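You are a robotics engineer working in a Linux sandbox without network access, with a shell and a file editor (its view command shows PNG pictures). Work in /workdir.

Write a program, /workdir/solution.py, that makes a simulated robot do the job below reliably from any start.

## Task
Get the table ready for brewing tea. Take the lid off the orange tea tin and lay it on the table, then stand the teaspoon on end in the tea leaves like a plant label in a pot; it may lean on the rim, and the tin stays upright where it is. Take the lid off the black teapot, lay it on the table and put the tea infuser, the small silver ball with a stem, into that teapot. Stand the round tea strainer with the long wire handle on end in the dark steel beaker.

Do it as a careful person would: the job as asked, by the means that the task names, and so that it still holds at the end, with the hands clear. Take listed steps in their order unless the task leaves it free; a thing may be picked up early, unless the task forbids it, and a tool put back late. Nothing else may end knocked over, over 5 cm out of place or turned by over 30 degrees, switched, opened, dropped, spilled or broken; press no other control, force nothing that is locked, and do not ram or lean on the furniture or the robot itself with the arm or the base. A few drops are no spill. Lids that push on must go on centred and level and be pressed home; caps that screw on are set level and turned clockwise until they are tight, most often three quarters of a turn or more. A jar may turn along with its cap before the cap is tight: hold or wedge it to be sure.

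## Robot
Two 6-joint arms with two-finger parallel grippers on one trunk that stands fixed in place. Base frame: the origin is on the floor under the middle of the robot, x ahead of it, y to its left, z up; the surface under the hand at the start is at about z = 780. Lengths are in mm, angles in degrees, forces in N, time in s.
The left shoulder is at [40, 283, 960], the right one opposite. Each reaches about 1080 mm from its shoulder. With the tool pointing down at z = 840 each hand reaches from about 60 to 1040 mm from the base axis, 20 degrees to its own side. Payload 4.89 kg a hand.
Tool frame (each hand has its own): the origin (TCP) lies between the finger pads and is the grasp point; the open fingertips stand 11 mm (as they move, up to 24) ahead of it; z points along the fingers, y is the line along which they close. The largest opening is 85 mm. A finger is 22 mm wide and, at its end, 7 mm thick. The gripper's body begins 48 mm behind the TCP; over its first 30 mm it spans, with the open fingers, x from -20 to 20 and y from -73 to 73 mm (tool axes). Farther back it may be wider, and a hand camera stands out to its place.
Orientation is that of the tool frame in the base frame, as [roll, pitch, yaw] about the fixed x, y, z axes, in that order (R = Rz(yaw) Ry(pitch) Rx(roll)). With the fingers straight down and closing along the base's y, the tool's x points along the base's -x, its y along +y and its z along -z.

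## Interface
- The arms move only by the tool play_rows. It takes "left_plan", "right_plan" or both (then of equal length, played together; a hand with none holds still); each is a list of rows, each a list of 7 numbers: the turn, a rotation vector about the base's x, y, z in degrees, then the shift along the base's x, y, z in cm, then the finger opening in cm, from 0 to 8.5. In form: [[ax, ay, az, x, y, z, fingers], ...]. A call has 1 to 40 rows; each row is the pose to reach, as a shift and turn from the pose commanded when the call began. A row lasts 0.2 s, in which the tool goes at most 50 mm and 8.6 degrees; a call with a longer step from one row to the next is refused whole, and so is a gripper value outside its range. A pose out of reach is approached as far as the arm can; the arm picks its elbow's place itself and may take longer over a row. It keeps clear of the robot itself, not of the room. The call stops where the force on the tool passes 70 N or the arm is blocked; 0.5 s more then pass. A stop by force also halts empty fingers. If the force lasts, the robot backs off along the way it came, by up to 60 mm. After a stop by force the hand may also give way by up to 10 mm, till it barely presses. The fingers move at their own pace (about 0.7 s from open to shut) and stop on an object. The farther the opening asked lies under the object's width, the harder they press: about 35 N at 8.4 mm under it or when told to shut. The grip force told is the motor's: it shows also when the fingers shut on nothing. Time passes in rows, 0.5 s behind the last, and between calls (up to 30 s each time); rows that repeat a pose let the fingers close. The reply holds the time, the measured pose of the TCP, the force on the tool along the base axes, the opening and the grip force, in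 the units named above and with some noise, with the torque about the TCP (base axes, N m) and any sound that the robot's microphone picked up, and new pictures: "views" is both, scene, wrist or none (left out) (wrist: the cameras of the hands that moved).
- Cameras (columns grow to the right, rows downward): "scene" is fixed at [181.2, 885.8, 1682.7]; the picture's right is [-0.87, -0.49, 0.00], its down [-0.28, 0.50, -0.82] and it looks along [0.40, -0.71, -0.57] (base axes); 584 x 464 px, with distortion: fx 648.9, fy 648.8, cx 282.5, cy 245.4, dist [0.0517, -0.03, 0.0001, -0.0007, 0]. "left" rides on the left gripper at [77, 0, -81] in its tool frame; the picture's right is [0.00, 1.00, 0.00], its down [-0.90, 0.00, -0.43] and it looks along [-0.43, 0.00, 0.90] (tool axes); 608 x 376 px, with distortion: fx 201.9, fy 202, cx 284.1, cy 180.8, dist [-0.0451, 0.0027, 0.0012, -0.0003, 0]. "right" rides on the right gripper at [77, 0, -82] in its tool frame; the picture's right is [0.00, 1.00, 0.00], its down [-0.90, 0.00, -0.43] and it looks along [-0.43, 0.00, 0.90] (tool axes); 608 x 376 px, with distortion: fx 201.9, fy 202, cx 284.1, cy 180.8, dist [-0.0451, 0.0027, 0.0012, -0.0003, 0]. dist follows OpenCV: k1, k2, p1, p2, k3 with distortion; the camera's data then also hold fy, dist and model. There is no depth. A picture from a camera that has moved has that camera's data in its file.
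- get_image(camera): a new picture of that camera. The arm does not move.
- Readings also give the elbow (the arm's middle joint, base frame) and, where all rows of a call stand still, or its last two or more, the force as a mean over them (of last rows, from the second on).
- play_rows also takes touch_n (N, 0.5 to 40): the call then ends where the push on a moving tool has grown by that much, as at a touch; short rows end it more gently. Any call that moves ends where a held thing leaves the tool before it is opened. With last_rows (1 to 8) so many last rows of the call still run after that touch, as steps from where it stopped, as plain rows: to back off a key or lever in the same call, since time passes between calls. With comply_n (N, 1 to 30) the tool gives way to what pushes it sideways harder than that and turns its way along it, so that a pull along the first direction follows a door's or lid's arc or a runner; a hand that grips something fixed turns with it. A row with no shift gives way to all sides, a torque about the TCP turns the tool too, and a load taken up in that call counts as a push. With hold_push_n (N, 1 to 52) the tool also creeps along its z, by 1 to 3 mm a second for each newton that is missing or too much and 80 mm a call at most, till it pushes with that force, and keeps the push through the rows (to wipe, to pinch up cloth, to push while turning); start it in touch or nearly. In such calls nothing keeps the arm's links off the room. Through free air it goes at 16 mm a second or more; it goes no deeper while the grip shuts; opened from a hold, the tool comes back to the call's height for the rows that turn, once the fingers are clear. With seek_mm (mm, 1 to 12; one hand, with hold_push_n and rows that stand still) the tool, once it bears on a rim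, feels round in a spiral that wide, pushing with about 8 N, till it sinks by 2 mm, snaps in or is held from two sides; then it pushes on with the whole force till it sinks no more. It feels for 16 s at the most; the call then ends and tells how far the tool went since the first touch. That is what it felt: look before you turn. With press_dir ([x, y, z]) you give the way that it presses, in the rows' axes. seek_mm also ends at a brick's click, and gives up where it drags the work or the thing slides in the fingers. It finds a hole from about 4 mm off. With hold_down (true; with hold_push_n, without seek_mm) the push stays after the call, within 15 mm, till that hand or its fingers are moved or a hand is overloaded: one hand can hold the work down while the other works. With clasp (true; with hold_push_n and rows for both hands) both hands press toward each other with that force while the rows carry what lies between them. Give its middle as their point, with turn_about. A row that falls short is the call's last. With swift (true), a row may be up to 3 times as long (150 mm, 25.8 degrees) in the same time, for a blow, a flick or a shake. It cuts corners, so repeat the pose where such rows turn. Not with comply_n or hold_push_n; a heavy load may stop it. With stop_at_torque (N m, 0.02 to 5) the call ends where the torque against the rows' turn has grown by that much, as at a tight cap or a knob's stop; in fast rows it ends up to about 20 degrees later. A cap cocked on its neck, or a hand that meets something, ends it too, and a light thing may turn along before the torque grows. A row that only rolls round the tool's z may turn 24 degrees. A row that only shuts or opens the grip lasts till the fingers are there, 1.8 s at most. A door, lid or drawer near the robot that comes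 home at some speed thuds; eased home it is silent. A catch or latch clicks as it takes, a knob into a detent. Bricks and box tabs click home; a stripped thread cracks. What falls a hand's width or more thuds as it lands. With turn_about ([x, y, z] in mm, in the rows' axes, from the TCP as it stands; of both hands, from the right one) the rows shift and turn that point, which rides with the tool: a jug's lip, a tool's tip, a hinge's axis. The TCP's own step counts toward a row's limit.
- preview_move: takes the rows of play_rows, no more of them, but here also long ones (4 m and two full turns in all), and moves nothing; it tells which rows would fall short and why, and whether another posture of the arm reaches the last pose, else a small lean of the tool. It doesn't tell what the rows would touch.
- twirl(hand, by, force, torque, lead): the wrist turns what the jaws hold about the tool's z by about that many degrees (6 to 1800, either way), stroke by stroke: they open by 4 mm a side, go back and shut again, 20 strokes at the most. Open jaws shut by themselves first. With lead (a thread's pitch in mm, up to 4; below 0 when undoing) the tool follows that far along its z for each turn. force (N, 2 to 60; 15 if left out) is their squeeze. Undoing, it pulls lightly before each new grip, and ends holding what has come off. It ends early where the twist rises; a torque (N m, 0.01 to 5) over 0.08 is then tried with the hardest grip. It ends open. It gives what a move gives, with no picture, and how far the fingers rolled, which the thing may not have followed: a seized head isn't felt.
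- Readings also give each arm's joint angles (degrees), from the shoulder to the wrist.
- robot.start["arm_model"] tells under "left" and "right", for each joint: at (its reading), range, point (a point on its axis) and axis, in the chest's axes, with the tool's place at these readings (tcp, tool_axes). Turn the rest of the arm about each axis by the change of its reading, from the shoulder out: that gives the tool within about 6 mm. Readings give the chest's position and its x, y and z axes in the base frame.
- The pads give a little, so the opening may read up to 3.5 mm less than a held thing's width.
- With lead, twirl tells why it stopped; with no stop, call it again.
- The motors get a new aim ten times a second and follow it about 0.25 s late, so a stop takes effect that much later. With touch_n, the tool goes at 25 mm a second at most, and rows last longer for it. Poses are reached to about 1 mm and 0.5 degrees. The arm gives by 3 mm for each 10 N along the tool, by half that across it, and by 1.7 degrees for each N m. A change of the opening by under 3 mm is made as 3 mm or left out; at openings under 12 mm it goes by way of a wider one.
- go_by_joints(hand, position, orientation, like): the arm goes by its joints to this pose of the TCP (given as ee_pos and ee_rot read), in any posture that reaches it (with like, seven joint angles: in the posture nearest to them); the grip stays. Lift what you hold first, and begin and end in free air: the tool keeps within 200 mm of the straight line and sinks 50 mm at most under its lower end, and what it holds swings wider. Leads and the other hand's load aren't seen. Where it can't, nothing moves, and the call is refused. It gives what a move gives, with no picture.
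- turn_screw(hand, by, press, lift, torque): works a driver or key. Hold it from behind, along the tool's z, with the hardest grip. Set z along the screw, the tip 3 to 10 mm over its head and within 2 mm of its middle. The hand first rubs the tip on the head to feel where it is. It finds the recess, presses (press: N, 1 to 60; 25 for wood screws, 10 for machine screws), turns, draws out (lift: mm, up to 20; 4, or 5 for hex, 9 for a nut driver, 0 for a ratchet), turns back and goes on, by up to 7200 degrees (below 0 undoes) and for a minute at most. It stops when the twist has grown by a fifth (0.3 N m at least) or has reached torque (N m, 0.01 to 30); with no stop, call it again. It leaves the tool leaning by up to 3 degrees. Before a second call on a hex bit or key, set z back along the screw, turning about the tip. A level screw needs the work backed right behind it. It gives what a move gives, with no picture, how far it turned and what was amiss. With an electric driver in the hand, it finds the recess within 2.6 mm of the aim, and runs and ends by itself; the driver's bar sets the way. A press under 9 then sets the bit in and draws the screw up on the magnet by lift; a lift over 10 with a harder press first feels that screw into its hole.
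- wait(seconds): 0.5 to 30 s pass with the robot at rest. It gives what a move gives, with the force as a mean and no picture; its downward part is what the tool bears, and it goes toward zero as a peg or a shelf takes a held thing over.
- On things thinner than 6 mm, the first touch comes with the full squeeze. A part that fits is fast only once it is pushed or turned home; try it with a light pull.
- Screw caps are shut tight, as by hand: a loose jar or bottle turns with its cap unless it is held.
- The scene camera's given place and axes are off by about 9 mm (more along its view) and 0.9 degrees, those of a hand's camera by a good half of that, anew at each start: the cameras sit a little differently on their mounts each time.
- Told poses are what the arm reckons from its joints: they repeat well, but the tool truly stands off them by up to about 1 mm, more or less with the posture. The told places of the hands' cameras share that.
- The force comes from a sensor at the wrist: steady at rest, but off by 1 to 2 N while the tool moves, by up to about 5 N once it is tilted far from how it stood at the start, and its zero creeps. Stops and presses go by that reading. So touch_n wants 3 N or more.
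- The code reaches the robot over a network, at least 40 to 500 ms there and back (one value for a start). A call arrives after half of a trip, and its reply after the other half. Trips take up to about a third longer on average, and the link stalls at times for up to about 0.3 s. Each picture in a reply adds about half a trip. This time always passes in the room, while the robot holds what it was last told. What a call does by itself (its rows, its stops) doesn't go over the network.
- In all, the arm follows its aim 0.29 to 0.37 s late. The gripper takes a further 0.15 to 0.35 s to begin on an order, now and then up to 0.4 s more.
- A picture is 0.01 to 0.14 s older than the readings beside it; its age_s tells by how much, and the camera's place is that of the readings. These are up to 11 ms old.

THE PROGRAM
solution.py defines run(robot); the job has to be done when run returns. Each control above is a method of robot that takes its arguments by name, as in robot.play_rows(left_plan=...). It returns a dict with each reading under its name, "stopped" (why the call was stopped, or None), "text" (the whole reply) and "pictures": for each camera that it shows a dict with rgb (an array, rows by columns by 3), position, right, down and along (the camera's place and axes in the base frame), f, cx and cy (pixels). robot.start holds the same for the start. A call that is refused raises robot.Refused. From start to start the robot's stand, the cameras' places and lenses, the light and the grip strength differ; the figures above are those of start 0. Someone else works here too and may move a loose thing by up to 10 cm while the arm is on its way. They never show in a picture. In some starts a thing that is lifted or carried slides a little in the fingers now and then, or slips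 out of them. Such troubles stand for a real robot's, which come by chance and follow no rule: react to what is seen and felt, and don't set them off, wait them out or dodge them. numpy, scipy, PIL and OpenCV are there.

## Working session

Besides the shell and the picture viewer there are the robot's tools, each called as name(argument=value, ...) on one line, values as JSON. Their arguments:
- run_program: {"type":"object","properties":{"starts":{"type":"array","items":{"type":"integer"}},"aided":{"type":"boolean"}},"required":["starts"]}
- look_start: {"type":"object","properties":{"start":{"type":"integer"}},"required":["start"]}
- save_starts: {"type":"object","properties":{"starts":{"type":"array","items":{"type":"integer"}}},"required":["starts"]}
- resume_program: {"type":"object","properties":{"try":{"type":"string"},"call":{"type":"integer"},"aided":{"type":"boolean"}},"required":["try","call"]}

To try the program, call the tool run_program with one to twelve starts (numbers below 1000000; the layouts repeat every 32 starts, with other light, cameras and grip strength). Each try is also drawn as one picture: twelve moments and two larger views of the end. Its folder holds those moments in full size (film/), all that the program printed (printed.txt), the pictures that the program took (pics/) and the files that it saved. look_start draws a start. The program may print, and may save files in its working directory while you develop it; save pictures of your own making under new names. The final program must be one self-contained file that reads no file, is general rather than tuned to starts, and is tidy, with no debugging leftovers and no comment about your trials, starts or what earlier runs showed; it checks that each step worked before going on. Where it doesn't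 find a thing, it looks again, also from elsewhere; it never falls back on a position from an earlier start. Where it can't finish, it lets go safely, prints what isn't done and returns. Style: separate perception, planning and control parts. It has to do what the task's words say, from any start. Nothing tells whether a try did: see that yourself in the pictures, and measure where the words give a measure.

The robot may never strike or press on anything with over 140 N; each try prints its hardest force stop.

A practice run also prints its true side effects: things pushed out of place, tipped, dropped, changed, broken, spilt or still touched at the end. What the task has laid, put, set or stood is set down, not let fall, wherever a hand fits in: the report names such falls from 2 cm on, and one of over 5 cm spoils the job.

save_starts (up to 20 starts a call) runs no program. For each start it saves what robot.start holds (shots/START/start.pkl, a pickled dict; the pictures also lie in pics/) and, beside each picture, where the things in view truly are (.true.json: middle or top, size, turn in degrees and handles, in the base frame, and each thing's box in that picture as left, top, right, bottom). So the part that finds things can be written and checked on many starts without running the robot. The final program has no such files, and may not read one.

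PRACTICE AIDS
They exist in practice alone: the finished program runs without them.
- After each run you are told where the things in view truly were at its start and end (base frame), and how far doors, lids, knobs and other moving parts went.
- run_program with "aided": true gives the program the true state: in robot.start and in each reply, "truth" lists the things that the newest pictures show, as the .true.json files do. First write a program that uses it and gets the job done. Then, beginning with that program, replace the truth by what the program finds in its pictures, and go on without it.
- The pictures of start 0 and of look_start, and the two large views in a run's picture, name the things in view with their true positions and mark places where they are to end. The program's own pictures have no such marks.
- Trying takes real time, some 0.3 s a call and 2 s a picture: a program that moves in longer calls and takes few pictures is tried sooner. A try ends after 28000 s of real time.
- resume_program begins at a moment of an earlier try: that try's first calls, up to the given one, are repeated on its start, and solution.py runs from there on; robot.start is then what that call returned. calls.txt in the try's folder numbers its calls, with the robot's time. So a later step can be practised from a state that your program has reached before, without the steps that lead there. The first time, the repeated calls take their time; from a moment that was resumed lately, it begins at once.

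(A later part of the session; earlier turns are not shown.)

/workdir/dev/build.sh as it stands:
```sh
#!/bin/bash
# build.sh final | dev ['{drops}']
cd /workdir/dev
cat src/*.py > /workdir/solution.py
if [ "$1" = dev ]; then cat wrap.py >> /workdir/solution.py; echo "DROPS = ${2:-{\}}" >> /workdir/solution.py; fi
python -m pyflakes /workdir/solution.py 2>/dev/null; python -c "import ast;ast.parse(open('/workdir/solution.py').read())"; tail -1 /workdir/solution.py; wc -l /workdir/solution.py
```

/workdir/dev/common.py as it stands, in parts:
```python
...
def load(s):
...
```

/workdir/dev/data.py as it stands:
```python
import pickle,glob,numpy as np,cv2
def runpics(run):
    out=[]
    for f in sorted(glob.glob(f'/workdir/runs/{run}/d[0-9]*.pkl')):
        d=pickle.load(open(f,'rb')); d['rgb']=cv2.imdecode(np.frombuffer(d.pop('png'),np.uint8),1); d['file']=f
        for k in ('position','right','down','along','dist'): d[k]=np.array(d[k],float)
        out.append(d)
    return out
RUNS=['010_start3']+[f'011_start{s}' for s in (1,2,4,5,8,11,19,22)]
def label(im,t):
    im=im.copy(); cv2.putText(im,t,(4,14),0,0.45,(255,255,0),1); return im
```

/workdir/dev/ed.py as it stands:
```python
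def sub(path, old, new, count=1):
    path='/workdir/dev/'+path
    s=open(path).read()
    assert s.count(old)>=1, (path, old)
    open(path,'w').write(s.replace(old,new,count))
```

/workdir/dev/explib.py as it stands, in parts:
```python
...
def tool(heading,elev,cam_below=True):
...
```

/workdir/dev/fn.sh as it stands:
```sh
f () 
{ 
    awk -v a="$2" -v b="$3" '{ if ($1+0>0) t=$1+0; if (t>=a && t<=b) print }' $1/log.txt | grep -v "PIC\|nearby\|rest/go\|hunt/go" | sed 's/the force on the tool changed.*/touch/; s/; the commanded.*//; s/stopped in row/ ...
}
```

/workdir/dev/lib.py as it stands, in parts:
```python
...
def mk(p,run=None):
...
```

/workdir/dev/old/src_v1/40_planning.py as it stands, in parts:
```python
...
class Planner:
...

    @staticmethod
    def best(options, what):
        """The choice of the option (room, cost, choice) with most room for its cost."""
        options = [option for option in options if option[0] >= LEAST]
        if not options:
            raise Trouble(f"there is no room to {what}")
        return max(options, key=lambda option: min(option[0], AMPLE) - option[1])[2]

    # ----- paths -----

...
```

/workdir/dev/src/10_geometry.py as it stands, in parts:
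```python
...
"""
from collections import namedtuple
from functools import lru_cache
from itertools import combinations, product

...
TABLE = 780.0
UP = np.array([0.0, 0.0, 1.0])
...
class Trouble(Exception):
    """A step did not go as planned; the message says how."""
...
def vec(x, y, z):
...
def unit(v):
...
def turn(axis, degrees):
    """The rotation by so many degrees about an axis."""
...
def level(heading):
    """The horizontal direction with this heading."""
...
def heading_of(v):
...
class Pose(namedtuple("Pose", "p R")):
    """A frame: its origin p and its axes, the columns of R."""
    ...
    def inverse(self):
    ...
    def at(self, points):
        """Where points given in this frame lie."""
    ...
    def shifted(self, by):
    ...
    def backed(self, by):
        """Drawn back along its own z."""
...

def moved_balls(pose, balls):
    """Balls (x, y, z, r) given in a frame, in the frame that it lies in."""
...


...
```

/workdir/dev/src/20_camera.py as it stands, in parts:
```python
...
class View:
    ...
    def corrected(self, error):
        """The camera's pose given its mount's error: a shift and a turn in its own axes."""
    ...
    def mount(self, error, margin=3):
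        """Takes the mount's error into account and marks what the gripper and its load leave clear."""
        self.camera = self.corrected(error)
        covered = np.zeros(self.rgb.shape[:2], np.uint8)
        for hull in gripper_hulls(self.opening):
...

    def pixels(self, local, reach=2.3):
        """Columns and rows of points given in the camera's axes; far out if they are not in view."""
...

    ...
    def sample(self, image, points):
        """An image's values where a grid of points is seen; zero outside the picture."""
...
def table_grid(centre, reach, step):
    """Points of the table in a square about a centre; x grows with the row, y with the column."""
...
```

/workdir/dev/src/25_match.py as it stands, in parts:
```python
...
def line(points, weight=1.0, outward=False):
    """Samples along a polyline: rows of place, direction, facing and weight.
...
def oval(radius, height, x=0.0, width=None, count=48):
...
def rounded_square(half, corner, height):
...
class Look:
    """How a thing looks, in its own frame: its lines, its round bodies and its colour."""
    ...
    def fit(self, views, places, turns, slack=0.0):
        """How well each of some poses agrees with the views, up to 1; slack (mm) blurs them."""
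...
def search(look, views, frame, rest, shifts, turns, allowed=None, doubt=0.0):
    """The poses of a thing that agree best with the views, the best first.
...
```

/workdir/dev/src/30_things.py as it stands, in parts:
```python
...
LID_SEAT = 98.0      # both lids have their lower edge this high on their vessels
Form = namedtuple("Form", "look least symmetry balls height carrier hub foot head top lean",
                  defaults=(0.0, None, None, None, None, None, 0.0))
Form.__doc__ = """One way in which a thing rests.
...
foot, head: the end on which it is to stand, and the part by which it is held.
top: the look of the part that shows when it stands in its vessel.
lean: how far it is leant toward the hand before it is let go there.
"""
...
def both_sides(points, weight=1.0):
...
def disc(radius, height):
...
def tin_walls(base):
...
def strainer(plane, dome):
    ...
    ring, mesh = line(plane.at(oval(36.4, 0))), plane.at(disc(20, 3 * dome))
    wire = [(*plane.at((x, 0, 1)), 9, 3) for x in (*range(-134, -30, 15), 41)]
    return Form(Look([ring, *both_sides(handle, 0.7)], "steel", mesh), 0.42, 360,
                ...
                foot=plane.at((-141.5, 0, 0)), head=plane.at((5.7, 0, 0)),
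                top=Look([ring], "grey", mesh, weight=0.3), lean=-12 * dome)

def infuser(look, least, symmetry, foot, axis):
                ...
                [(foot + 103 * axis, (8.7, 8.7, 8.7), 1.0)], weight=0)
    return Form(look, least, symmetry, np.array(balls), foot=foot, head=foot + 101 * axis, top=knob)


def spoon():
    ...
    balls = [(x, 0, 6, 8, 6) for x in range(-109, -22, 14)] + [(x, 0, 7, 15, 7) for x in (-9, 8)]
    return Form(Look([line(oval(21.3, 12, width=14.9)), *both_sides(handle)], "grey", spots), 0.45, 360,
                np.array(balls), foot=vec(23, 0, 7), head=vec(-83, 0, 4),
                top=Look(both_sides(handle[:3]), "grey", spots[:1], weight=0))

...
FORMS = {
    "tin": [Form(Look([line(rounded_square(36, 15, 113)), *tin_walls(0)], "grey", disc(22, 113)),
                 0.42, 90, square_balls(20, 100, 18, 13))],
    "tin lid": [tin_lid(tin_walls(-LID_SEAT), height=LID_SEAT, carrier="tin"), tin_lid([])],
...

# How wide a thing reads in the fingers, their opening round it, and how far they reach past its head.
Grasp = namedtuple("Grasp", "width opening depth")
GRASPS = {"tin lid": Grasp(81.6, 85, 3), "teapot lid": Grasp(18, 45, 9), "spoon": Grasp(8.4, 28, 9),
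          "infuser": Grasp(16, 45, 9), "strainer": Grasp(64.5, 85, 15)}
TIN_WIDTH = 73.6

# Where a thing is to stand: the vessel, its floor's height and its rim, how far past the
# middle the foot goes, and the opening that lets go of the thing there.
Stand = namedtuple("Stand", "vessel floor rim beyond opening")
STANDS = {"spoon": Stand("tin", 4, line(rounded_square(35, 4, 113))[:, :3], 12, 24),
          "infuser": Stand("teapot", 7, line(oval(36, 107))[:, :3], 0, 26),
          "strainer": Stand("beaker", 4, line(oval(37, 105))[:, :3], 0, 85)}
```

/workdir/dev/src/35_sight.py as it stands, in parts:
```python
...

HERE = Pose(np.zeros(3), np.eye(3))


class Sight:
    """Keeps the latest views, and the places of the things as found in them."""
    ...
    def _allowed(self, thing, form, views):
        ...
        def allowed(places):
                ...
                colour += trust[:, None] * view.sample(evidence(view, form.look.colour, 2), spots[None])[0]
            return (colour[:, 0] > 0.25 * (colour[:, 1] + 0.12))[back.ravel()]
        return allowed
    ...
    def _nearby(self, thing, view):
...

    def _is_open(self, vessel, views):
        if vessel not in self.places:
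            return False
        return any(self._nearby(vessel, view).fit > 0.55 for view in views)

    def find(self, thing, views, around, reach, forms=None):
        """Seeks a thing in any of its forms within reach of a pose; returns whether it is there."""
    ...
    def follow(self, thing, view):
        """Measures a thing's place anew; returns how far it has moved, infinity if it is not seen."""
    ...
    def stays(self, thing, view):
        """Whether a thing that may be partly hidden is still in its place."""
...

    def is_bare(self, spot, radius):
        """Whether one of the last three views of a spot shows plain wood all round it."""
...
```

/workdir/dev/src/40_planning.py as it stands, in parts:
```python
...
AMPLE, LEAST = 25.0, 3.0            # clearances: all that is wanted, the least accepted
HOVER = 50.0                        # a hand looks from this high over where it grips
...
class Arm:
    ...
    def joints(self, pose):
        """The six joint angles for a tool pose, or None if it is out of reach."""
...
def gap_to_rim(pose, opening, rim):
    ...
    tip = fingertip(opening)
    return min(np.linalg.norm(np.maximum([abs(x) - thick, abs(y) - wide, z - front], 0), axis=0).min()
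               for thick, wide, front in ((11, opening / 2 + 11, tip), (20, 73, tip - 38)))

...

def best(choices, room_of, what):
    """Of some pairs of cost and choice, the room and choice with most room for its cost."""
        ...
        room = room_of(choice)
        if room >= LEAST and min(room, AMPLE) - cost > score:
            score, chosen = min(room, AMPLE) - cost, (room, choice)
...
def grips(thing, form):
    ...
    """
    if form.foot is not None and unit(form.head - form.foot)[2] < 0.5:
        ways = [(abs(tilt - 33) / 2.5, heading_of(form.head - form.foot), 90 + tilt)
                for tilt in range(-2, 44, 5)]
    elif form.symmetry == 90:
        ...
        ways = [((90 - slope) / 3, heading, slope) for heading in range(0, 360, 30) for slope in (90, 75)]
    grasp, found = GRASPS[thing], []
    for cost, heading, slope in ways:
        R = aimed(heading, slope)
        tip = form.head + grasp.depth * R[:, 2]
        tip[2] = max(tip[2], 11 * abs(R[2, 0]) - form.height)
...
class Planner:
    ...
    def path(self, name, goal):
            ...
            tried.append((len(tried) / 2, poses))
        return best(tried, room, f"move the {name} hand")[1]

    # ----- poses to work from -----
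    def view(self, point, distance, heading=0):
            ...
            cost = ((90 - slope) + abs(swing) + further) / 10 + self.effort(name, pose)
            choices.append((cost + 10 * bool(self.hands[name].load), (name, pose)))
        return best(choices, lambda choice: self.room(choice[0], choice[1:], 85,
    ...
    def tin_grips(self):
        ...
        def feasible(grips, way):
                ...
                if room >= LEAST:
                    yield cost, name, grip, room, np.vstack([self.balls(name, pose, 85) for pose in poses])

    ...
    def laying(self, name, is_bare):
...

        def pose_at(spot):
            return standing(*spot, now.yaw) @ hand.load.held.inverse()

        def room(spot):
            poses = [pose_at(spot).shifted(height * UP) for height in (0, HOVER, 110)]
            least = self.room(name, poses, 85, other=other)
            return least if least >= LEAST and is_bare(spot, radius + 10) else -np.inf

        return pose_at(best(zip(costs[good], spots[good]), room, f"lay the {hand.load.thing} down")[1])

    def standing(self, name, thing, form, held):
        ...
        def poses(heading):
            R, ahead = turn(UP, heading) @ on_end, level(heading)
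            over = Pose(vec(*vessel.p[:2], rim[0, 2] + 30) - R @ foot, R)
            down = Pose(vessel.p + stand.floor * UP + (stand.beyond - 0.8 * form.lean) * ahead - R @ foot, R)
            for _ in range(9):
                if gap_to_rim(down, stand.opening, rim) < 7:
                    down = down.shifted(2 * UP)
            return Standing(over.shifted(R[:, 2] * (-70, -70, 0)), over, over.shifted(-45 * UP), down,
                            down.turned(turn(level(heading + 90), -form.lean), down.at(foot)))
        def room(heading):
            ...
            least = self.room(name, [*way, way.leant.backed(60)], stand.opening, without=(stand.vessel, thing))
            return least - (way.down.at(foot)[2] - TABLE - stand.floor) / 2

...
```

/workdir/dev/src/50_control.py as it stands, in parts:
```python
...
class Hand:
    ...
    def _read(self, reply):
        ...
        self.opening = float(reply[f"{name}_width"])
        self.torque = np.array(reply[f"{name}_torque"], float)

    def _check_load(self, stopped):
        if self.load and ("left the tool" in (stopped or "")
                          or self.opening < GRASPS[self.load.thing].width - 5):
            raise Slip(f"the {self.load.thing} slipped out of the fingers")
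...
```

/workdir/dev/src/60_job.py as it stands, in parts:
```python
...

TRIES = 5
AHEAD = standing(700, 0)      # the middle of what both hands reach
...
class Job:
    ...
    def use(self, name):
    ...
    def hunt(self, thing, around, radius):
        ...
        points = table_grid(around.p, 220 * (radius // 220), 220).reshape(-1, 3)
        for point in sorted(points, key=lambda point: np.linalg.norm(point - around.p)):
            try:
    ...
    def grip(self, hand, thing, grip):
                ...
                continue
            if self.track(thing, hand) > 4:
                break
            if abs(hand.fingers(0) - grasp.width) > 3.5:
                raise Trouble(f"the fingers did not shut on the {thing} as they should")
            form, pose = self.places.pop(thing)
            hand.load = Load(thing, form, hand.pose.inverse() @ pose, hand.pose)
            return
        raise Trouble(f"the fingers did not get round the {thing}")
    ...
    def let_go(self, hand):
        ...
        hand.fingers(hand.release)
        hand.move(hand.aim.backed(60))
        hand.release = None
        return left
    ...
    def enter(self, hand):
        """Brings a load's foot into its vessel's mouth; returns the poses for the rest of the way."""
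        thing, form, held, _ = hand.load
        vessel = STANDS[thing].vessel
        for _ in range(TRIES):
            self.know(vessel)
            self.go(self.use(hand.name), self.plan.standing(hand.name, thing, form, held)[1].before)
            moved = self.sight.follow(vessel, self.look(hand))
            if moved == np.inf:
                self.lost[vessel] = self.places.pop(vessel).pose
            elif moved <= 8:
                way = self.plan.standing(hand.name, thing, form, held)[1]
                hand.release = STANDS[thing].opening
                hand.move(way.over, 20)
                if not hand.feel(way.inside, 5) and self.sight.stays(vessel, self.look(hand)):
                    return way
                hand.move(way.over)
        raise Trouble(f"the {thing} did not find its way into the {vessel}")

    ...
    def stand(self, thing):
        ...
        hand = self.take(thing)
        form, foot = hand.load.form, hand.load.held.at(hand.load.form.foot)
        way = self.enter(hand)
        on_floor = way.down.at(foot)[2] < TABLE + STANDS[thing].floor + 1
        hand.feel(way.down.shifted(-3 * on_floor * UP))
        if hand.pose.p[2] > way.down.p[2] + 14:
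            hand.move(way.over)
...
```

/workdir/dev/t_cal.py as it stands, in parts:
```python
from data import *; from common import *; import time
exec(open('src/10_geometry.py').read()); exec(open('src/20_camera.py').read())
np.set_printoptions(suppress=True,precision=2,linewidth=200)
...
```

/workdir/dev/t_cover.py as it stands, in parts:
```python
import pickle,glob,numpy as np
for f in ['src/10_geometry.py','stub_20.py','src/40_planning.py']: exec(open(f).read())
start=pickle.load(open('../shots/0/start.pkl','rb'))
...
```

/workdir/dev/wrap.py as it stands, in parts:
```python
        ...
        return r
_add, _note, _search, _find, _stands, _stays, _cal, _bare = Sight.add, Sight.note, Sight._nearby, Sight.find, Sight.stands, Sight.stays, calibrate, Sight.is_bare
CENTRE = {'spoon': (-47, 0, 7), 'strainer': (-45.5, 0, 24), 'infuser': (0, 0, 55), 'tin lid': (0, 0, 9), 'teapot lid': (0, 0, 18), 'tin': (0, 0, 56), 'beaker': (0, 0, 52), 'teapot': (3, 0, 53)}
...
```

```bash
cd /workdir/runs && grep -H "END.*strainer" 01[45]*/log.txt | cut -c1-210; grep -H "END.*teaspoon" 015*/log.txt | cut -c1-200; . ../dev/fn.sh; f 015_start23 385 440 | grep -v "note\|find" | cut -c1-150;  f 015_start25 455 500 | grep -v "note\|find" | cut -c1-150; cat ../shots/0/*scene*.true.json 2>/dev/null | head -c 2500; ls ../shots/0 ../shots/0/pics
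```

```text
014_start18/log.txt:END {'name': 'tea strainer', 'centre': [580.0, 19.0, 804.0], 'size': [184.0, 65.0, 47.0], 'yaw': 1.0, 'tilt': 3, 'foot_top_z': [778.0, 829.0], 'handles': [[540.0, 19.0, 794.0]]}
014_start21/log.txt:END {'name': 'tea strainer', 'centre': [720.0, 305.0, 877.0], 'size': [184.0, 65.0, 47.0], 'yaw': -12.0, 'tilt': 88, 'foot_top_z': [784.0, 970.0], 'handles': [[729.0, 304.0, 836.0]]}
014_start23/log.txt:END {'name': 'tea strainer', 'centre': [774.0, 290.0, 876.0], 'size': [184.0, 65.0, 47.0], 'yaw': -13.0, 'tilt': 44, 'foot_top_z': [793.0, 958.0], 'handles': [[752.0, 294.0, 841.0]]}
015_start18/log.txt:END {'name': 'tea strainer', 'centre': [720.0, 305.0, 877.0], 'size': [184.0, 65.0, 47.0], 'yaw': 3.0, 'tilt': 88, 'foot_top_z': [784.0, 971.0], 'handles': [[728.0, 303.0, 837.0]]}
015_start20/log.txt:END {'name': 'tea strainer', 'centre': [580.0, 20.0, 804.0], 'size': [184.0, 65.0, 47.0], 'yaw': 0.0, 'tilt': 0, 'foot_top_z': [780.0, 827.0], 'handles': [[540.0, 20.0, 794.0]]}
015_start21/log.txt:END {'name': 'tea strainer', 'centre': [875.0, 279.0, 783.0], 'size': [184.0, 65.0, 47.0], 'yaw': 176.0, 'tilt': 166, 'foot_top_z': [738.0, 827.0], 'handles': [[916.0, 275.0, 783.0]]}
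015_start23/log.txt:END {'name': 'tea strainer', 'centre': [773.0, 287.0, 876.0], 'size': [184.0, 65.0, 47.0], 'yaw': -29.0, 'tilt': 42, 'foot_top_z': [796.0, 956.0], 'handles': [[753.0, 298.0, 842.0]]}
015_start24/log.txt:END {'name': 'tea strainer', 'centre': [731.0, 277.0, 877.0], 'size': [184.0, 65.0, 47.0], 'yaw': 53.0, 'tilt': 88, 'foot_top_z': [784.0, 970.0], 'handles': [[737.0, 282.0, 836.0]]}
015_start25/log.txt:END {'name': 'tea strainer', 'centre': [720.0, 305.0, 877.0], 'size': [184.0, 65.0, 47.0], 'yaw': -11.0, 'tilt': 86, 'foot_top_z': [784.0, 971.0], 'handles': [[727.0, 304.0, 837.0]]}
015_start18/log.txt:END {'name': 'teaspoon', 'centre': [816.0, 164.0, 854.0], 'size': [140.0, 29.0, 14.0], 'yaw': -37.0, 'tilt': 122, 'foot_top_z': [790.0, 918.0], 'handles': [[808.0, 171.0, 870.0]]}
015_start20/log.txt:END {'name': 'teaspoon', 'centre': [773.0, 498.0, 787.0], 'size': [140.0, 29.0, 14.0], 'yaw': -177.0, 'tilt': 5, 'foot_top_z': [779.0, 795.0], 'handles': [[793.0, 499.0, 787.0]]}
015_start21/log.txt:END {'name': 'teaspoon', 'centre': [814.0, 160.0, 854.0], 'size': [140.0, 29.0, 14.0], 'yaw': -39.0, 'tilt': 120, 'foot_top_z': [789.0, 919.0], 'handles': [[806.0, 167.0, 870.0]]}
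015_start23/log.txt:END {'name': 'teaspoon', 'centre': [659.0, 138.0, 788.0], 'size': [140.0, 29.0, 14.0], 'yaw': 110.0, 'tilt': 176, 'foot_top_z': [777.0, 799.0], 'handles': [[665.0, 120.0, 789.0]]}
015_start24/log.txt:END {'name': 'teaspoon', 'centre': [659.0, 180.0, 787.0], 'size': [140.0, 29.0, 14.0], 'yaw': 90.0, 'tilt': 5, 'foot_top_z': [779.0, 795.0], 'handles': [[659.0, 161.0, 787.0]]}
015_start25/log.txt:END {'name': 'teaspoon', 'centre': [681.0, 448.0, 787.0], 'size': [140.0, 29.0, 14.0], 'yaw': -176.0, 'tilt': 0, 'foot_top_z': [780.0, 794.0], 'handles': [[700.0, 449.0, 787.0]]}
 385.1 l stand/take/grip/feel n7 at [599.4  68.2 819. ] e [ 0.5  0.5 -0.3] w 85.1 F [-3.3  0.7 -0.6] 
 387.5 l stand/take/grip/fingers n3 at [599.5  68.3 819.3] e [0.1 0.1 0.3] w 64.2 F [-3.4  0.8 -0.3] 
 389.5 l stand/take/move n6 at [599.   68.2 869.1] e [-0.4  0.   0.1] w 63.8 F [-3.1  1.  -1.2] 
 393.8 l stand/enter/go n17 at [ 699.9  308.5 1065.3] e [-0.4  0.4  0.4] w 63.8 F [ 1.9  1.1 -0.3] 
   INHAND strainer [ 2.9  0.9 -1.4] tilt 75
 395.7 l stand/enter/move n4 at [ 746.7  299.3 1064.5] e [ 0.3 -0.7 -0.4] w 63.8 F [2.6 1.2 0.7] 
 398.5 l stand/enter/feel n10 at [ 746.6  299.4 1019.8] e [ 0.2 -0.6 -0.1] w 63.8 F [3.4 1.2 0.5] 
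   INHAND strainer [ 2.1  0.  -1.4] tilt 75
 404.3 l stand/feel n22 at [737.3 301.3 938.7] e [-0.5 -0.1  0.1] w 63.8 F [2.7 1.1 0.6] 
 405.6 l stand/feel n3 at [737.3 301.5 934.5] e [ 0.4 -0.1  3.6] w 63.8 F [2.6 1.  2. ] STOP row 3 (left hand): touch
 408.2 l stand/feel n9 at [706.  307.3 933.4] e [-0.6  0.4  0.5] w 63.5 F [4.4 1.  1.4] 
 410.0 l stand/let_go/fingers n3 at [706.  307.3 933.4] e [-0.6  0.4  0.5] w 85.1 F [4.3 1.  1.4] 
 412.2 l stand/let_go/move n7 at [658.  315.3 966.9] e [-0.2  0.  -0.4] w 85.1 F [4.  1.5 1.7] 
   TRUTH strainer [746.0, 299.0, 964.0] -> [773.0, 287.0, 876.0] yaw -3.0 -> -29.0 tilt 42 z [796.0, 956.0]
   stands strainer False  {'name': 'tea strainer', 'centre': [773.0, 287.0, 876.0], 'size': [184.0, 65.0, 47.0], 'yaw': -29.0, 'tilt': 42, 'foot_top_z
 415.4 l stand/is_inside/go n10 at [ 768.6  281.5 1002.4] e [-0.3 -0.2  0. ] w 85.1 F [ 0.1 -0.4 -1.5] 
 418.9 l stand/is_inside/go n12 at [ 769.6  316.8 1002.4] e [ 0.7 -0.   0. ] w 85.1 F [-0.8 -0.5 -0.7] 
   stands strainer True 0.45 {'name': 'tea strainer', 'centre': [773.0, 287.0, 876.0], 'size': [184.0, 65.0, 47.0], 'yaw': -29.0, 'tilt': 42, 'foot_to
PRINT Not done: stand the teaspoon in the tin.
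END {'name': 'tea strainer', 'centre': [773.0, 287.0, 876.0], 'size': [184.0, 65.0, 47.0], 'yaw': -29.0, 'tilt': 42, 'foot_top_z': [796.0, 956.0], 'ha
END {'name': 'tea tin', 'centre': [830.0, 149.0, 836.0], 'size': [74.0, 74.0, 113.0], 'yaw': -90.0, 'tilt': 0, 'foot_top_z': [780.0, 893.0]}
END {'name': 'teaspoon', 'centre': [659.0, 138.0, 788.0], 'size': [140.0, 29.0, 14.0], 'yaw': 110.0, 'tilt': 176, 'foot_top_z': [777.0, 799.0], 'handl
END {'name': 'teapot lid', 'centre': [681.0, -330.0, 798.0], 'size': [77.0, 77.0, 36.0], 'yaw': -95.0, 'tilt': 0, 'foot_top_z': [780.0, 816.0], 'handl
END {'name': 'tea infuser', 'centre': [780.0, -151.0, 842.0], 'size': [42.0, 42.0, 110.0], 'yaw': -70.0, 'tilt': 0, 'foot_top_z': [787.0, 897.0]}
END {'name': 'dark teapot', 'centre': [780.0, -147.0, 833.0], 'size': [227.0, 126.0, 107.0], 'yaw': -90.0, 'tilt': 0, 'foot_top_z': [780.0, 887.0], 'h
END {'name': 'steel beaker', 'centre': [750.0, 300.0, 833.0], 'size': [77.0, 75.0, 105.0], 'yaw': -90.0, 'tilt': 0, 'foot_top_z': [780.0, 885.0]}
END {'name': 'lid', 'centre': [906.0, 349.0, 789.0], 'size': [82.0, 82.0, 18.0], 'yaw': -146.0, 'tilt': 0, 'foot_top_z': [780.0, 798.0]}
 455.9 l stand/take/grip/fingers n3 at [631.1  21.9 819. ] e [0.  0.  0.2] w 64.4 F [-0.1 -1.5  1.2] 
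 458.0 l stand/take/move n6 at [631.3  21.8 868.6] e [ 0.2 -0.1 -0.2] w 64.4 F [ 0.3 -0.9  0.2] 
 462.9 l stand/enter/go n19 at [ 700.9  310.3 1064.2] e [ 0.2 -0.1  0.5] w 64.4 F [ 0.2  2.2 -0.8] 
   INHAND strainer [-0.3  0.   0.3] tilt 76
 465.0 l stand/enter/move n4 at [ 748.3  302.2 1062.8] e [ 0.1 -0.5 -0.9] w 64.4 F [-0.5  2.6 -0.5] 
 467.9 l stand/enter/feel n10 at [ 748.   302.3 1018.4] e [-0.2 -0.4 -0.3] w 64.4 F [ 0.5  2.  -0.4] 
   INHAND strainer [ 0.1 -0.3  0.2] tilt 76
 473.6 l stand/feel n22 at [739.8 304.  937.4] e [ 0.2 -0.1 -0. ] w 64.4 F [ 0.4  2.2 -0.6] 
 475.0 l stand/feel n3 at [739.4 304.4 932.5] e [0.6 0.1 2.8] w 64.4 F [0.4 1.7 0.8] STOP row 3 (left hand): touch
 477.7 l stand/feel n9 at [708.6 309.8 931.4] e [-0.4  0.2  0.5] w 64.4 F [ 1.   2.9 -0.9] 
 479.5 l stand/let_go/fingers n3 at [708.6 309.7 931.3] e [-0.4  0.1  0.4] w 85.3 F [ 0.9  3.  -0.6] 
 481.8 l stand/let_go/move n7 at [660.5 318.1 964.8] e [-0.   0.  -0.5] w 85.3 F [ 0.9  2.5 -0.8] 
   TRUTH strainer [750.0, 301.0, 964.0] -> [720.0, 305.0, 877.0] yaw -6.0 -> -11.0 tilt 86 z [784.0, 971.0]
   stands strainer True 0.69 {'name': 'tea strainer', 'centre': [720.0, 305.0, 877.0], 'size': [184.0, 65.0, 47.0], 'yaw': -11.0, 'tilt': 86, 'foot_to
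PRINT Not done: stand the teaspoon in the tin.
END {'name': 'tea strainer', 'centre': [720.0, 305.0, 877.0], 'size': [184.0, 65.0, 47.0], 'yaw': -11.0, 'tilt': 86, 'foot_top_z': [784.0, 971.0], 'ha
END {'name': 'tea tin', 'centre': [830.0, 151.0, 836.0], 'size': [74.0, 74.0, 113.0], 'yaw': -90.0, 'tilt': 0, 'foot_top_z': [780.0, 893.0]}
END {'name': 'teaspoon', 'centre': [681.0, 448.0, 787.0], 'size': [140.0, 29.0, 14.0], 'yaw': -176.0, 'tilt': 0, 'foot_top_z': [780.0, 794.0], 'handle
END {'name': 'teapot lid', 'centre': [920.0, -250.0, 798.0], 'size': [77.0, 77.0, 36.0], 'yaw': -93.0, 'tilt': 0, 'foot_top_z': [780.0, 816.0], 'handl
END {'name': 'tea infuser', 'centre': [780.0, -151.0, 842.0], 'size': [42.0, 42.0, 110.0], 'yaw': -65.0, 'tilt': 0, 'foot_top_z': [787.0, 897.0]}
END {'name': 'dark teapot', 'centre': [780.0, -147.0, 833.0], 'size': [227.0, 126.0, 107.0], 'yaw': -90.0, 'tilt': 0, 'foot_top_z': [780.0, 887.0], 'h
END {'name': 'steel beaker', 'centre': [750.0, 300.0, 833.0], 'size': [77.0, 75.0, 105.0], 'yaw': -90.0, 'tilt': 0, 'foot_top_z': [780.0, 885.0]}
END {'name': 'lid', 'centre': [890.0, 392.0, 789.0], 'size': [82.0, 82.0, 18.0], 'yaw': -90.0, 'tilt': 0, 'foot_top_z': [780.0, 798.0]}
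../shots/0:
pics
start.pkl

../shots/0/pics:
000_left.json
000_left.png
000_left.true.json
000_right.json
000_right.png
000_right.true.json
000_scene.json
000_scene.png
000_scene.true.json
```

```bash
cd /workdir/dev && cat > t_table.py <<'E'
from lib import *
ims=[]
for r in ('015_start20','015_start24','015_start25'):
    P=[p for p in runpics(r) if p['tag'].startswith('survey') or 'hunt' in p['tag']][:26]; g=table_grid((750,0),900,3.0); acc=np.zeros(g.shape[:2]+(3,)); best=np.zeros(g.shape[:2])
    for p in P:
        v=mk(p); w=unit(v.camera.p-g)[...,2]*(v.sample(v.clear,g)>.99); im=v.sample(v.rgb,g); m=w>best; acc[m]=im[m]; best[m]=w[m]
    im=(255*acc**.6).astype(np.uint8)
    for x in range(0,1601,200): cv2.putText(im,str(x),(0,int((x+150)/3)),0,.4,(0,255,0),1); cv2.line(im,(0,int((x+150)/3)),(40,int((x+150)/3)),(0,255,0))
    for y in range(-800,801,200): cv2.putText(im,str(y),(int((y+900)/3),12),0,.4,(0,255,0),1); cv2.line(im,(int((y+900)/3),0),(int((y+900)/3),30),(0,255,0))
    ims.append(im)
cv2.imwrite('z.png',np.hstack(ims)[...,::-1])
E
python t_table.py
```

```text
(no output)
```

View /workdir/dev/z.png

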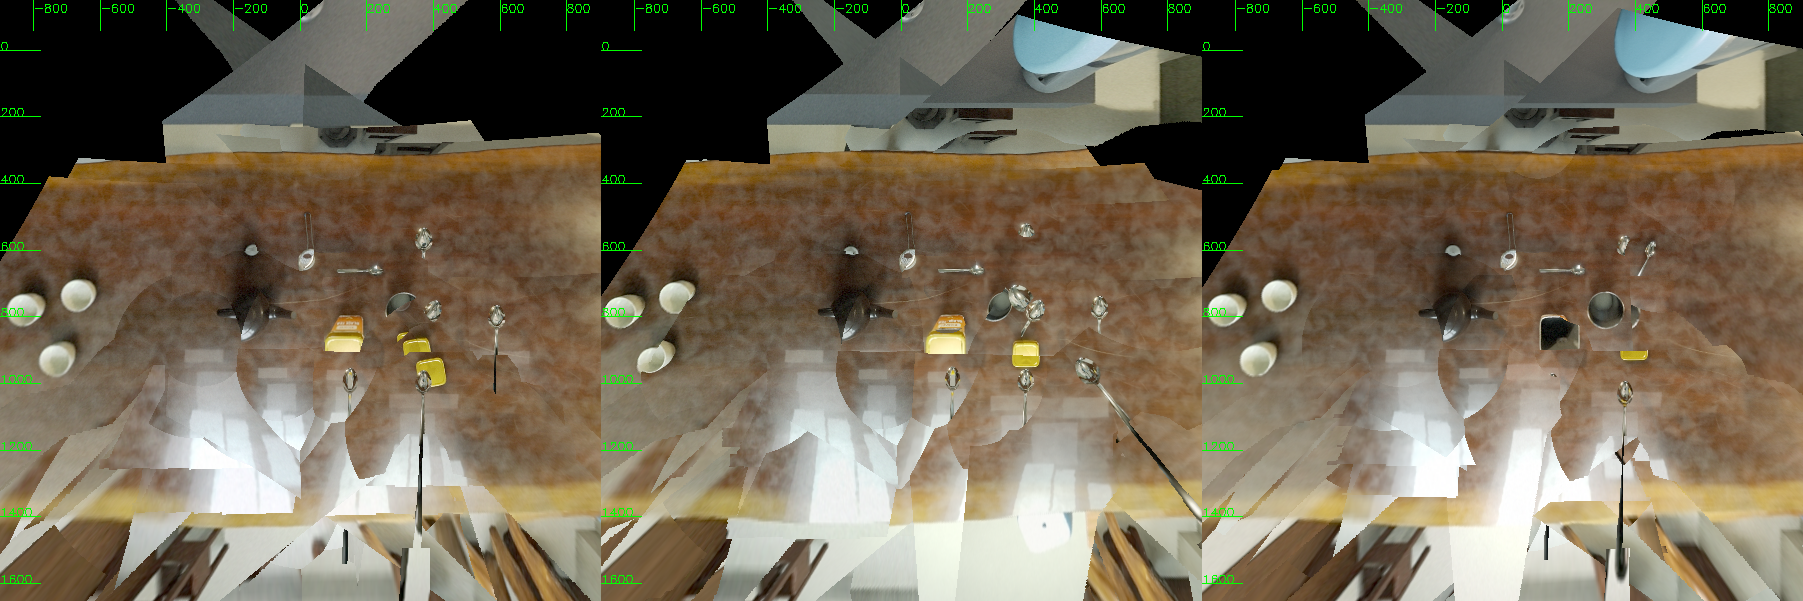

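```bash
cd /workdir/dev && python - <<'E'
from ed import sub
# ---- geometry / camera
sub('src/10_geometry.py','from collections import namedtuple\n','from collections import namedtuple\nfrom copy import copy\n')
sub('src/10_geometry.py','''def moved_balls(''','''HERE = Pose(np.zeros(3), np.eye(3))


def moved_balls(''')
sub('src/35_sight.py','''HERE = Pose(np.zeros(3), np.eye(3))

''','''WORK_AREA = np.array([(380, -560), (1120, 560)])    # the part of the table that the hands reach


def in_work_area(points):
    return ((points[..., :2] > WORK_AREA[0]) & (points[..., :2] < WORK_AREA[1])).all(axis=-1)

''')
sub('src/20_camera.py','''        self.camera = self.corrected(error)
''','''        self.error, self.camera = error, self.corrected(error)
''')
sub('src/20_camera.py','''    def pixels(self''','''    def of_load(self):
        """The same picture with the tool frame for its world, and the load not masked."""
        view = copy(self)
        view.told, view.tool, view.carried = self.tool.inverse() @ self.told, HERE, ()
        view.mount(self.error)
        return view

    def pixels(self''')
# ---- things
sub('src/30_things.py','hub foot head top lean",\n                  defaults=(0.0, None, None, None, None, None, 0.0))','hub foot head top held lean",\n                  defaults=(0.0, None, None, None, None, None, None, 0.0))')
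sub('src/30_things.py','''top: the look of the part that shows when it stands in its vessel.
''','''top, held: the looks of what shows when it stands in its vessel, and in the hand.
''')
sub('src/30_things.py','''    wire = [(*plane''','''    loop = [*both_sides(handle[:3], 3), *both_sides(plane.at([(-139, 7.7, 0), (-119, 7.4, 0)])),
            *both_sides(plane.at([(-148, 7.8, 0), (-168, 8.2, 0)]), -1)]
    wire = [(*plane''')
sub('src/30_things.py','''top=Look([ring], "grey", mesh, weight=0.3), lean=-12 * dome)''','''top=Look([ring], "grey", mesh, weight=0.3), held=Look(loop), lean=-18 * dome)''')
sub('src/30_things.py','''    return Form(look, least, symmetry, np.array(balls), foot=foot, head=foot + 101 * axis, top=knob)''','''    return Form(look, least, symmetry, np.array(balls), foot=foot, head=foot + 101 * axis,
                top=knob, held=Look([look.lines]))''')
sub('src/30_things.py','''    return Form(Look([line(oval(21.3, 12, width=14.9)), *both_sides(handle)], "grey", spots), 0.45, 360,
                np.array(balls), foot=vec(23, 0, 7), head=vec(-83, 0, 4),
                top=Look(both_sides(handle[:3]), "grey", spots[:1], weight=0))''','''    lines = [line(oval(21.3, 12, width=14.9)), *both_sides(handle)]
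    return Form(Look(lines, "grey", spots), 0.45, 360, np.array(balls),
                foot=vec(23, 0, 7), head=vec(-71, 0, 6),
                top=Look(both_sides(handle[:3]), "grey", spots[:1], weight=0), held=Look(lines))''')
sub('src/30_things.py','''    "tin": [Form(Look([line(rounded_square(36, 15, 113)), *tin_walls(0)], "grey", disc(22, 113)),
                 0.42, 90,''','''    "tin": [Form(Look([line(rounded_square(36, 15, 113)), *tin_walls(0)], spots=disc(22, 113)),
                 0.64, 90,''')
sub('src/30_things.py','''# How wide a thing reads in the fingers, their opening round it, and how far they reach past its head.
Grasp = namedtuple("Grasp", "width opening depth")
GRASPS = {"tin lid": Grasp(81.6, 85, 3), "teapot lid": Grasp(18, 45, 9), "spoon": Grasp(8.4, 28, 9),
          "infuser": Grasp(16, 45, 9), "strainer": Grasp(64.5, 85, 15)}''','''# How wide a thing reads in the fingers, and at the least; their opening round it, how far
# they reach past its head, and the best slant for them if it lies.
Grasp = namedtuple("Grasp", "width least opening depth slant", defaults=(0,))
GRASPS = {"tin lid": Grasp(81.6, 77.5, 85, 9), "teapot lid": Grasp(18, 14, 45, 9),
          "spoon": Grasp(7.7, 1.5, 28, 9, 43), "infuser": Grasp(16, 12, 45, 9, 33),
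          "strainer": Grasp(64.5, 60.5, 85, 15, 33)}''')
# ---- sight
sub('src/35_sight.py','''            return (colour[:, 0] > 0.25 * (colour[:, 1] + 0.12))[back.ravel()]''','''            return (colour[:, 0] > 0.25 * (colour[:, 1] + 0.12))[back.ravel()] & in_work_area(places)''')
sub('src/35_sight.py','''    def _is_open(self, vessel, views):
        if vessel not in self.places:
            return False
        return any(self._nearby(vessel, view).fit > 0.55 for view in views)
''','''    def _is_open(self, vessel, views):
        """The teapot looks much the same without its lid; only its black mouth tells."""
        if vessel != "teapot" or vessel not in self.places:
            return False
        return any(self._nearby(vessel, view).fit > 0.55 for view in views)
''')
sub('src/35_sight.py','''    def is_bare(''','''    @staticmethod
    def in_hand(load, views):
        """A load's pose in the tool frame; it may have slid, or swung between the pads."""
        head = Pose(load.held.at(load.form.head), np.eye(3))
        match = search(load.form.held, [view.of_load() for view in views], head,
                       head.inverse() @ load.held, (8, 1.5, 8), (0, 35, 0), doubt=0.001)[0]
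        return match.pose if match.fit >= 0.42 else load.held

    def is_bare(''')
# ---- planning
sub('src/40_planning.py','''    return min(np.linalg.norm(np.maximum([abs(x) - thick, abs(y) - wide, z - front], 0), axis=0).min()
               for thick, wide, front in ((11, opening / 2 + 11, tip), (20, 73, tip - 38)))''','''    boxes = ((11, opening / 2 + 11, tip), (11, opening / 2 + 17, tip - 15),
             (14, opening / 2 + 33, tip - 36), (20, 73, -48))
    return min(np.linalg.norm(np.maximum([abs(x) - thick, abs(y) - wide, z - front], 0), axis=0).min()
               for thick, wide, front in boxes)''')
sub('src/40_planning.py','''def best(choices, room_of, what):''','''def best(choices, room_of, what, least=LEAST):''')
sub('src/40_planning.py','''        if room >= LEAST and min(room, AMPLE) - cost > score:''','''        if room >= least and min(room, AMPLE) - cost > score:''')
sub('src/40_planning.py','''    if form.foot is not None and unit(form.head - form.foot)[2] < 0.5:
        ways = [(abs(tilt - 33) / 2.5, heading_of(form.head - form.foot), 90 + tilt)
                for tilt in range(-2, 44, 5)]''','''    grasp, found = GRASPS[thing], []
    if form.foot is not None and unit(form.head - form.foot)[2] < 0.5:
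        ways = [(abs(slant - grasp.slant) / 2.5, heading_of(form.head - form.foot), 90 + slant)
                for slant in range(-2, 49, 5)]''')
sub('src/40_planning.py','''    grasp, found = GRASPS[thing], []
    for cost, heading, slope in ways:''','''    for cost, heading, slope in ways:''')
sub('src/40_planning.py','''        return best(tried, room, f"move the {name} hand")[1]
''','''        return best(tried, room, f"move the {name} hand", min(LEAST, max(room([hand.pose]), -20) - 2))[1]

    def retreat(self, name):
        """The pose to which a hand draws back after it has let go, as far as the arm reaches."""
        poses = [self.hands[name].aim.backed(by) for by in range(60, -1, -10)]
        return next((pose for pose in poses if self.arms[name].joints(pose) is not None), poses[-1])
''')
sub('src/40_planning.py','cost + 10 * bool(self.hands[name].load)','cost + 40 * bool(self.hands[name].load)')
sub('src/40_planning.py','''                    yield cost, name, grip, room, np.vstack([self.balls(name, pose, 85) for pose in poses])''','''                    balls = np.vstack([self.balls(name, pose, 85) for pose in poses])
                    yield cost + self.effort(name, poses[-1]) / 2, name, grip, room, balls''')
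sub('src/40_planning.py','''        def pose_at(spot):
            return standing(*spot, now.yaw) @ hand.load.held.inverse()

        def room(spot):
            poses = [pose_at(spot).shifted(height * UP) for height in (0, HOVER, 110)]
            least = self.room(name, poses, 85, other=other)
            return least if least >= LEAST and is_bare(spot, radius + 10) else -np.inf

        return pose_at(best(zip(costs[good], spots[good]), room, f"lay the {hand.load.thing} down")[1])
''','''        def room(lying):
            pose = lying @ hand.load.held.inverse()
            q = self.arms[name].joints(pose)
            if q is None or abs(q[5] - hand.joints[5]) > 120:
                return -np.inf
            least = self.room(name, [pose.shifted(up * UP) for up in (0, HOVER, 110)], 85, other=other)
            return least if least >= LEAST and is_bare(lying.p[:2], radius + 10) else -np.inf

        choices = [(cost + abs(swing) / 15, standing(*spot, now.yaw + swing))
                   for cost, spot in zip(costs[good], spots[good]) for swing in (0, -40, 40)]
        return best(choices, room, f"lay the {hand.load.thing} down")[1] @ hand.load.held.inverse()
''')
sub('src/40_planning.py','''            R, ahead = turn(UP, heading) @ on_end, level(heading)
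            over = Pose(vec(*vessel.p[:2], rim[0, 2] + 30) - R @ foot, R)
            down = Pose(vessel.p + stand.floor * UP + (stand.beyond - 0.8 * form.lean) * ahead - R @ foot, R)
            for _ in range(9):
                if gap_to_rim(down, stand.opening, rim) < 7:
                    down = down.shifted(2 * UP)
            return Standing(over.shifted(R[:, 2] * (-70, -70, 0)), over, over.shifted(-45 * UP), down,''','''            R = turn(UP, heading) @ on_end
            over = Pose(vec(*vessel.p[:2], rim[0, 2] + 40) - R @ foot, R)
            down = Pose(vessel.p + (stand.floor - 8) * UP + stand.beyond * level(heading) - R @ foot, R)
            for _ in range(12):
                if gap_to_rim(down, stand.opening, rim) < 5:
                    down = down.shifted(2 * UP)
            return Standing(over.shifted(R[:, 2] * (-70, -70, 0)), over, over.shifted(-55 * UP), down,''')
sub('src/40_planning.py','''            return least - (way.down.at(foot)[2] - TABLE - stand.floor) / 2''','''            return min(least, AMPLE) - max(0, way.down.at(foot)[2] - TABLE - stand.floor + 3) / 2''')
# ---- control
sub('src/50_control.py','''        self.torque = np.array(reply[f"{name}_torque"], float)
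''','')
sub('src/50_control.py','''self.opening < GRASPS[self.load.thing].width - 5):''','''self.opening < GRASPS[self.load.thing].least):''')
# ---- job
sub('src/60_job.py','TRIES = 5','TRIES = 8')
sub('src/60_job.py','''        for point in sorted(points, key=''','''        for point in sorted(points[in_work_area(points)], key=''')
sub('src/60_job.py','''            if self.track(thing, hand) > 4:
                break
            if abs(hand.fingers(0) - grasp.width) > 3.5:
                raise Trouble(f"the fingers did not shut on the {thing} as they should")
            form, pose = self.places.pop(thing)
            hand.load = Load(thing, form, hand.pose.inverse() @ pose, hand.pose)
''','''            if not self.sight.stays(thing, self.look(hand)):
                break
            if not grasp.least < hand.fingers(0) < grasp.width + 3.5:
                raise Trouble(f"the fingers did not shut on the {thing} as they should")
            form, pose = self.places.pop(thing)
            held = hand.pose.inverse() @ pose
            hand.load = Load(thing, form, held.shifted(held.at(form.head) * (0, -1, 0)), hand.pose)
''')
sub('src/60_job.py','''        hand.move(hand.aim.backed(60))
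''','''        hand.move(self.plan.retreat(hand.name))
''')
sub('src/60_job.py','''        thing, form, held, _ = hand.load
        vessel = STANDS[thing].vessel
        for _ in range(TRIES):
            self.know(vessel)
            self.go(self.use(hand.name), self.plan.standing(hand.name, thing, form, held)[1].before)
            moved = self.sight.follow(vessel, self.look(hand))
            if moved == np.inf:
                self.lost[vessel] = self.places.pop(vessel).pose
            elif moved <= 8:
                way = self.plan.standing(hand.name, thing, form, held)[1]
                hand.release = STANDS[thing].opening
                hand.move(way.over, 20)
                if not hand.feel(way.inside, 5) and self.sight.stays(vessel, self.look(hand)):
                    return way
                hand.move(way.over)
        raise''','''        thing, form = hand.load[:2]
        vessel = STANDS[thing].vessel

        def planned():
            return self.plan.standing(hand.name, thing, form, hand.load.held)[1]

        for _ in range(TRIES):
            self.know(vessel)
            self.go(self.use(hand.name), planned().before)
            views = [self.look(hand)]
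            moved = self.sight.follow(vessel, views[0])
            if moved == np.inf:
                self.lost[vessel] = self.places.pop(vessel).pose
            if moved > 8:
                continue
            way, hand.release = planned(), STANDS[thing].opening
            hand.move(way.over, 20)
            held = self.sight.in_hand(hand.load, views + [self.look(hand)])
            if np.linalg.norm(held.at(form.foot) - hand.load.held.at(form.foot)) > STANDS[thing].play:
                hand.load = hand.load._replace(held=held)
            elif hand.feel(way.inside, 5) or not self.sight.stays(vessel, self.look(hand)):
                hand.move(way.over)
            else:
                return way
        raise''')
sub('src/60_job.py','''        form, foot = hand.load.form, hand.load.held.at(hand.load.form.foot)
        way = self.enter(hand)
        on_floor = way.down.at(foot)[2] < TABLE + STANDS[thing].floor + 1
        hand.feel(way.down.shifted(-3 * on_floor * UP))
        if hand.pose.p[2] > way.down.p[2] + 14:''','''        way = self.enter(hand)
        form, foot = hand.load.form, hand.load.held.at(hand.load.form.foot)
        hand.feel(way.down)
        if hand.pose.p[2] > way.down.p[2] + 24:''')
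sub('src/30_things.py','''# Where a thing is to stand: the vessel, its floor's height and its rim, how far past the
# middle the foot goes, and the opening that lets go of the thing there.
Stand = namedtuple("Stand", "vessel floor rim beyond opening")
STANDS = {"spoon": Stand("tin", 4, line(rounded_square(35, 4, 113))[:, :3], 12, 24),
          "infuser": Stand("teapot", 7, line(oval(36, 107))[:, :3], 0, 26),
          "strainer": Stand("beaker", 4, line(oval(37, 105))[:, :3], 0, 85)}''','''# Where a thing is to stand: the vessel, its floor's height and its rim, how far past the
# middle the foot goes and how far off it may be, and the opening that lets go of it there.
Stand = namedtuple("Stand", "vessel floor rim beyond play opening")
STANDS = {"spoon": Stand("tin", 4, line(rounded_square(35, 4, 113))[:, :3], 8, 12, 20),
          "infuser": Stand("teapot", 7, line(oval(36, 107))[:, :3], 0, 6, 26),
          "strainer": Stand("beaker", 4, line(oval(37, 105))[:, :3], 0, 12, 85)}''')
E
cat t_plan.py
```

```text
import pickle,glob,numpy as np,time
for f in sorted(glob.glob('src/*.py')): exec(open(f).read())
np.set_printoptions(suppress=True,precision=2,linewidth=200)
start=pickle.load(open('../shots/0/start.pkl','rb'))
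class R: start=start
def layout(dx):
    J=Job(R); S=J.sight
    S.note('tin lid',FORMS['tin lid'][0],standing(880+dx,150,0,98)); S.note('teapot lid',FORMS['teapot lid'][0],standing(830+dx,-150,90,98))
    for k,(x,y,yaw) in dict(beaker=(800,300,0),strainer=(675.5,20,0),infuser=(650,-150,0),spoon=(710,227,90)).items(): S.note(k,FORMS[k][0],standing(x+dx,y,yaw))
    return J
def desc(p): z=p.R[:,2]; return f"{p.p.round()} head {heading_of(p.R[:,1])-90:.0f} z{z}"
if __name__=='__main__':
  for dx in (0,-50,-100):
    J=layout(dx); t=time.time()
    (hn,h),(pn,p)=J.plan.tin_grips(); L=J.places['tin lid'].pose
    print(dx,hn,desc(L@h),pn,desc(L@p),round(time.time()-t,2))
    del J.places['tin lid']
    for k in ('spoon','teapot lid','infuser','strainer'):
        t=time.time(); n,g=J.plan.grip(k); form,pose=J.places.pop(k); s=''
        if k in STANDS: r,w=J.plan.standing(n,k,form,g.inverse()); s=f"room {r:.0f} {desc(w.down)} foot {(w.down@g.inverse()).at(form.foot).round()} rimgap {gap_to_rim(w.down,STANDS[k].opening,J.places[STANDS[k].vessel].pose.at(STANDS[k].rim)):.1f}"
        print('  ',k,n,desc(pose@g),s,round(time.time()-t,2))
    for nm,side in (('left',1),('right',-1)): print([J.plan.arms[nm].joints(Pose(vec(x,side*y,TABLE+h),aimed(side*hd,sl))) is not None for x,y,h,hd,sl in SURVEY])
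```

```bash
cd /workdir/dev && python t_plan.py; python - <<'E'
from ed import sub
sub('wrap.py','''Sight.add, Sight.note,''','''_inh = Sight.in_hand
def in_hand(load, views):
    h = _inh(load, views); f = load.form; t = Dev.truth.get(load.thing); tool = views[-1].tool; V = [v.of_load() for v in views]
    e = (tool @ h).at(CENTRE[load.thing]) - t['centre'] if t else ''
    log('   in_hand', load.thing, 'dfoot', tool.R @ (h.at(f.foot) - load.held.at(f.foot)), 'fit', f.held.fit(V, h.p[None], h.R[None]).round(2).tolist(), 'cerr', e); return h
Sight.in_hand = staticmethod(in_hand)
Sight.add, Sight.note,''')
E
./build.sh dev
```

```text
0 right [862. 150. 830.] head 0 z[ 0.74  0.   -0.67] left [880. 150. 888.] head -180 z[-0.  0. -1.] 0.3
   spoon left [710. 145. 805.] head -90 z[ 0.    0.68 -0.73] room 16 [869. 154. 904.] head -18 z[ 0.7  -0.23 -0.67] foot [888. 147. 800.] rimgap 4.4 0.47
   teapot lid right [ 830. -150.  925.] head -0 z[ 0. -0. -1.]  0.01
   infuser right [ 650. -150.  896.] head 0 z[ 0.  0. -1.] room 25 [ 830. -150.  899.] head 19 z[ 0.  0. -1.] foot [ 830. -150.  783.] rimgap 5.4 0.03
   strainer left [683.  20. 819.] head 0 z[-0.54  0.   -0.84] room 25 [798. 300. 925.] head -9 z[ 0.67 -0.11 -0.73] foot [800. 300. 776.] rimgap 24.9 0.03
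[True, True, True, True, True, True]
[True, True, True, True, True, True]
-50 right [812. 150. 830.] head 0 z[ 0.74  0.   -0.67] left [830. 150. 888.] head -180 z[-0.  0. -1.] 0.41
   spoon left [660. 145. 805.] head -90 z[ 0.    0.68 -0.73] room 18 [818. 151. 900.] head -4 z[ 0.74 -0.06 -0.67] foot [838. 149. 796.] rimgap 5.0 0.5
   teapot lid right [ 780. -150.  925.] head -0 z[ 0. -0. -1.]  0.01
   infuser right [ 600. -150.  896.] head 0 z[ 0.  0. -1.] room 25 [ 780. -150.  899.] head 21 z[ 0.  0. -1.] foot [ 780. -150.  783.] rimgap 5.3 0.03
   strainer left [633.  20. 819.] head 0 z[-0.54  0.   -0.84] room 25 [748. 300. 925.] head -10 z[ 0.67 -0.12 -0.73] foot [750. 300. 776.] rimgap 24.9 0.02
[True, True, True, True, True, True]
[True, True, True, True, True, True]
-100 right [762. 150. 830.] head 0 z[ 0.74  0.   -0.67] left [780. 150. 888.] head -180 z[-0.  0. -1.] 0.44
   spoon left [610. 145. 805.] head -90 z[ 0.    0.68 -0.73] room 18 [768. 151. 900.] head -6 z[ 0.74 -0.07 -0.67] foot [788. 149. 796.] rimgap 5.1 0.38
   teapot lid right [ 730. -150.  925.] head -0 z[ 0. -0. -1.]  0.01
   infuser right [ 550. -150.  896.] head 0 z[ 0.  0. -1.] room 25 [ 730. -150.  899.] head 22 z[ 0.  0. -1.] foot [ 730. -150.  783.] rimgap 5.3 0.03
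   strainer left [583.  20. 819.] head 0 z[-0.54  0.   -0.84] room 25 [698. 300. 925.] head -11 z[ 0.67 -0.13 -0.73] foot [700. 300. 776.] rimgap 24.9 0.02
[True, True, True, True, True, True]
[True, True, True, True, True, True]
DROPS = {}
1602 /workdir/solution.py
```

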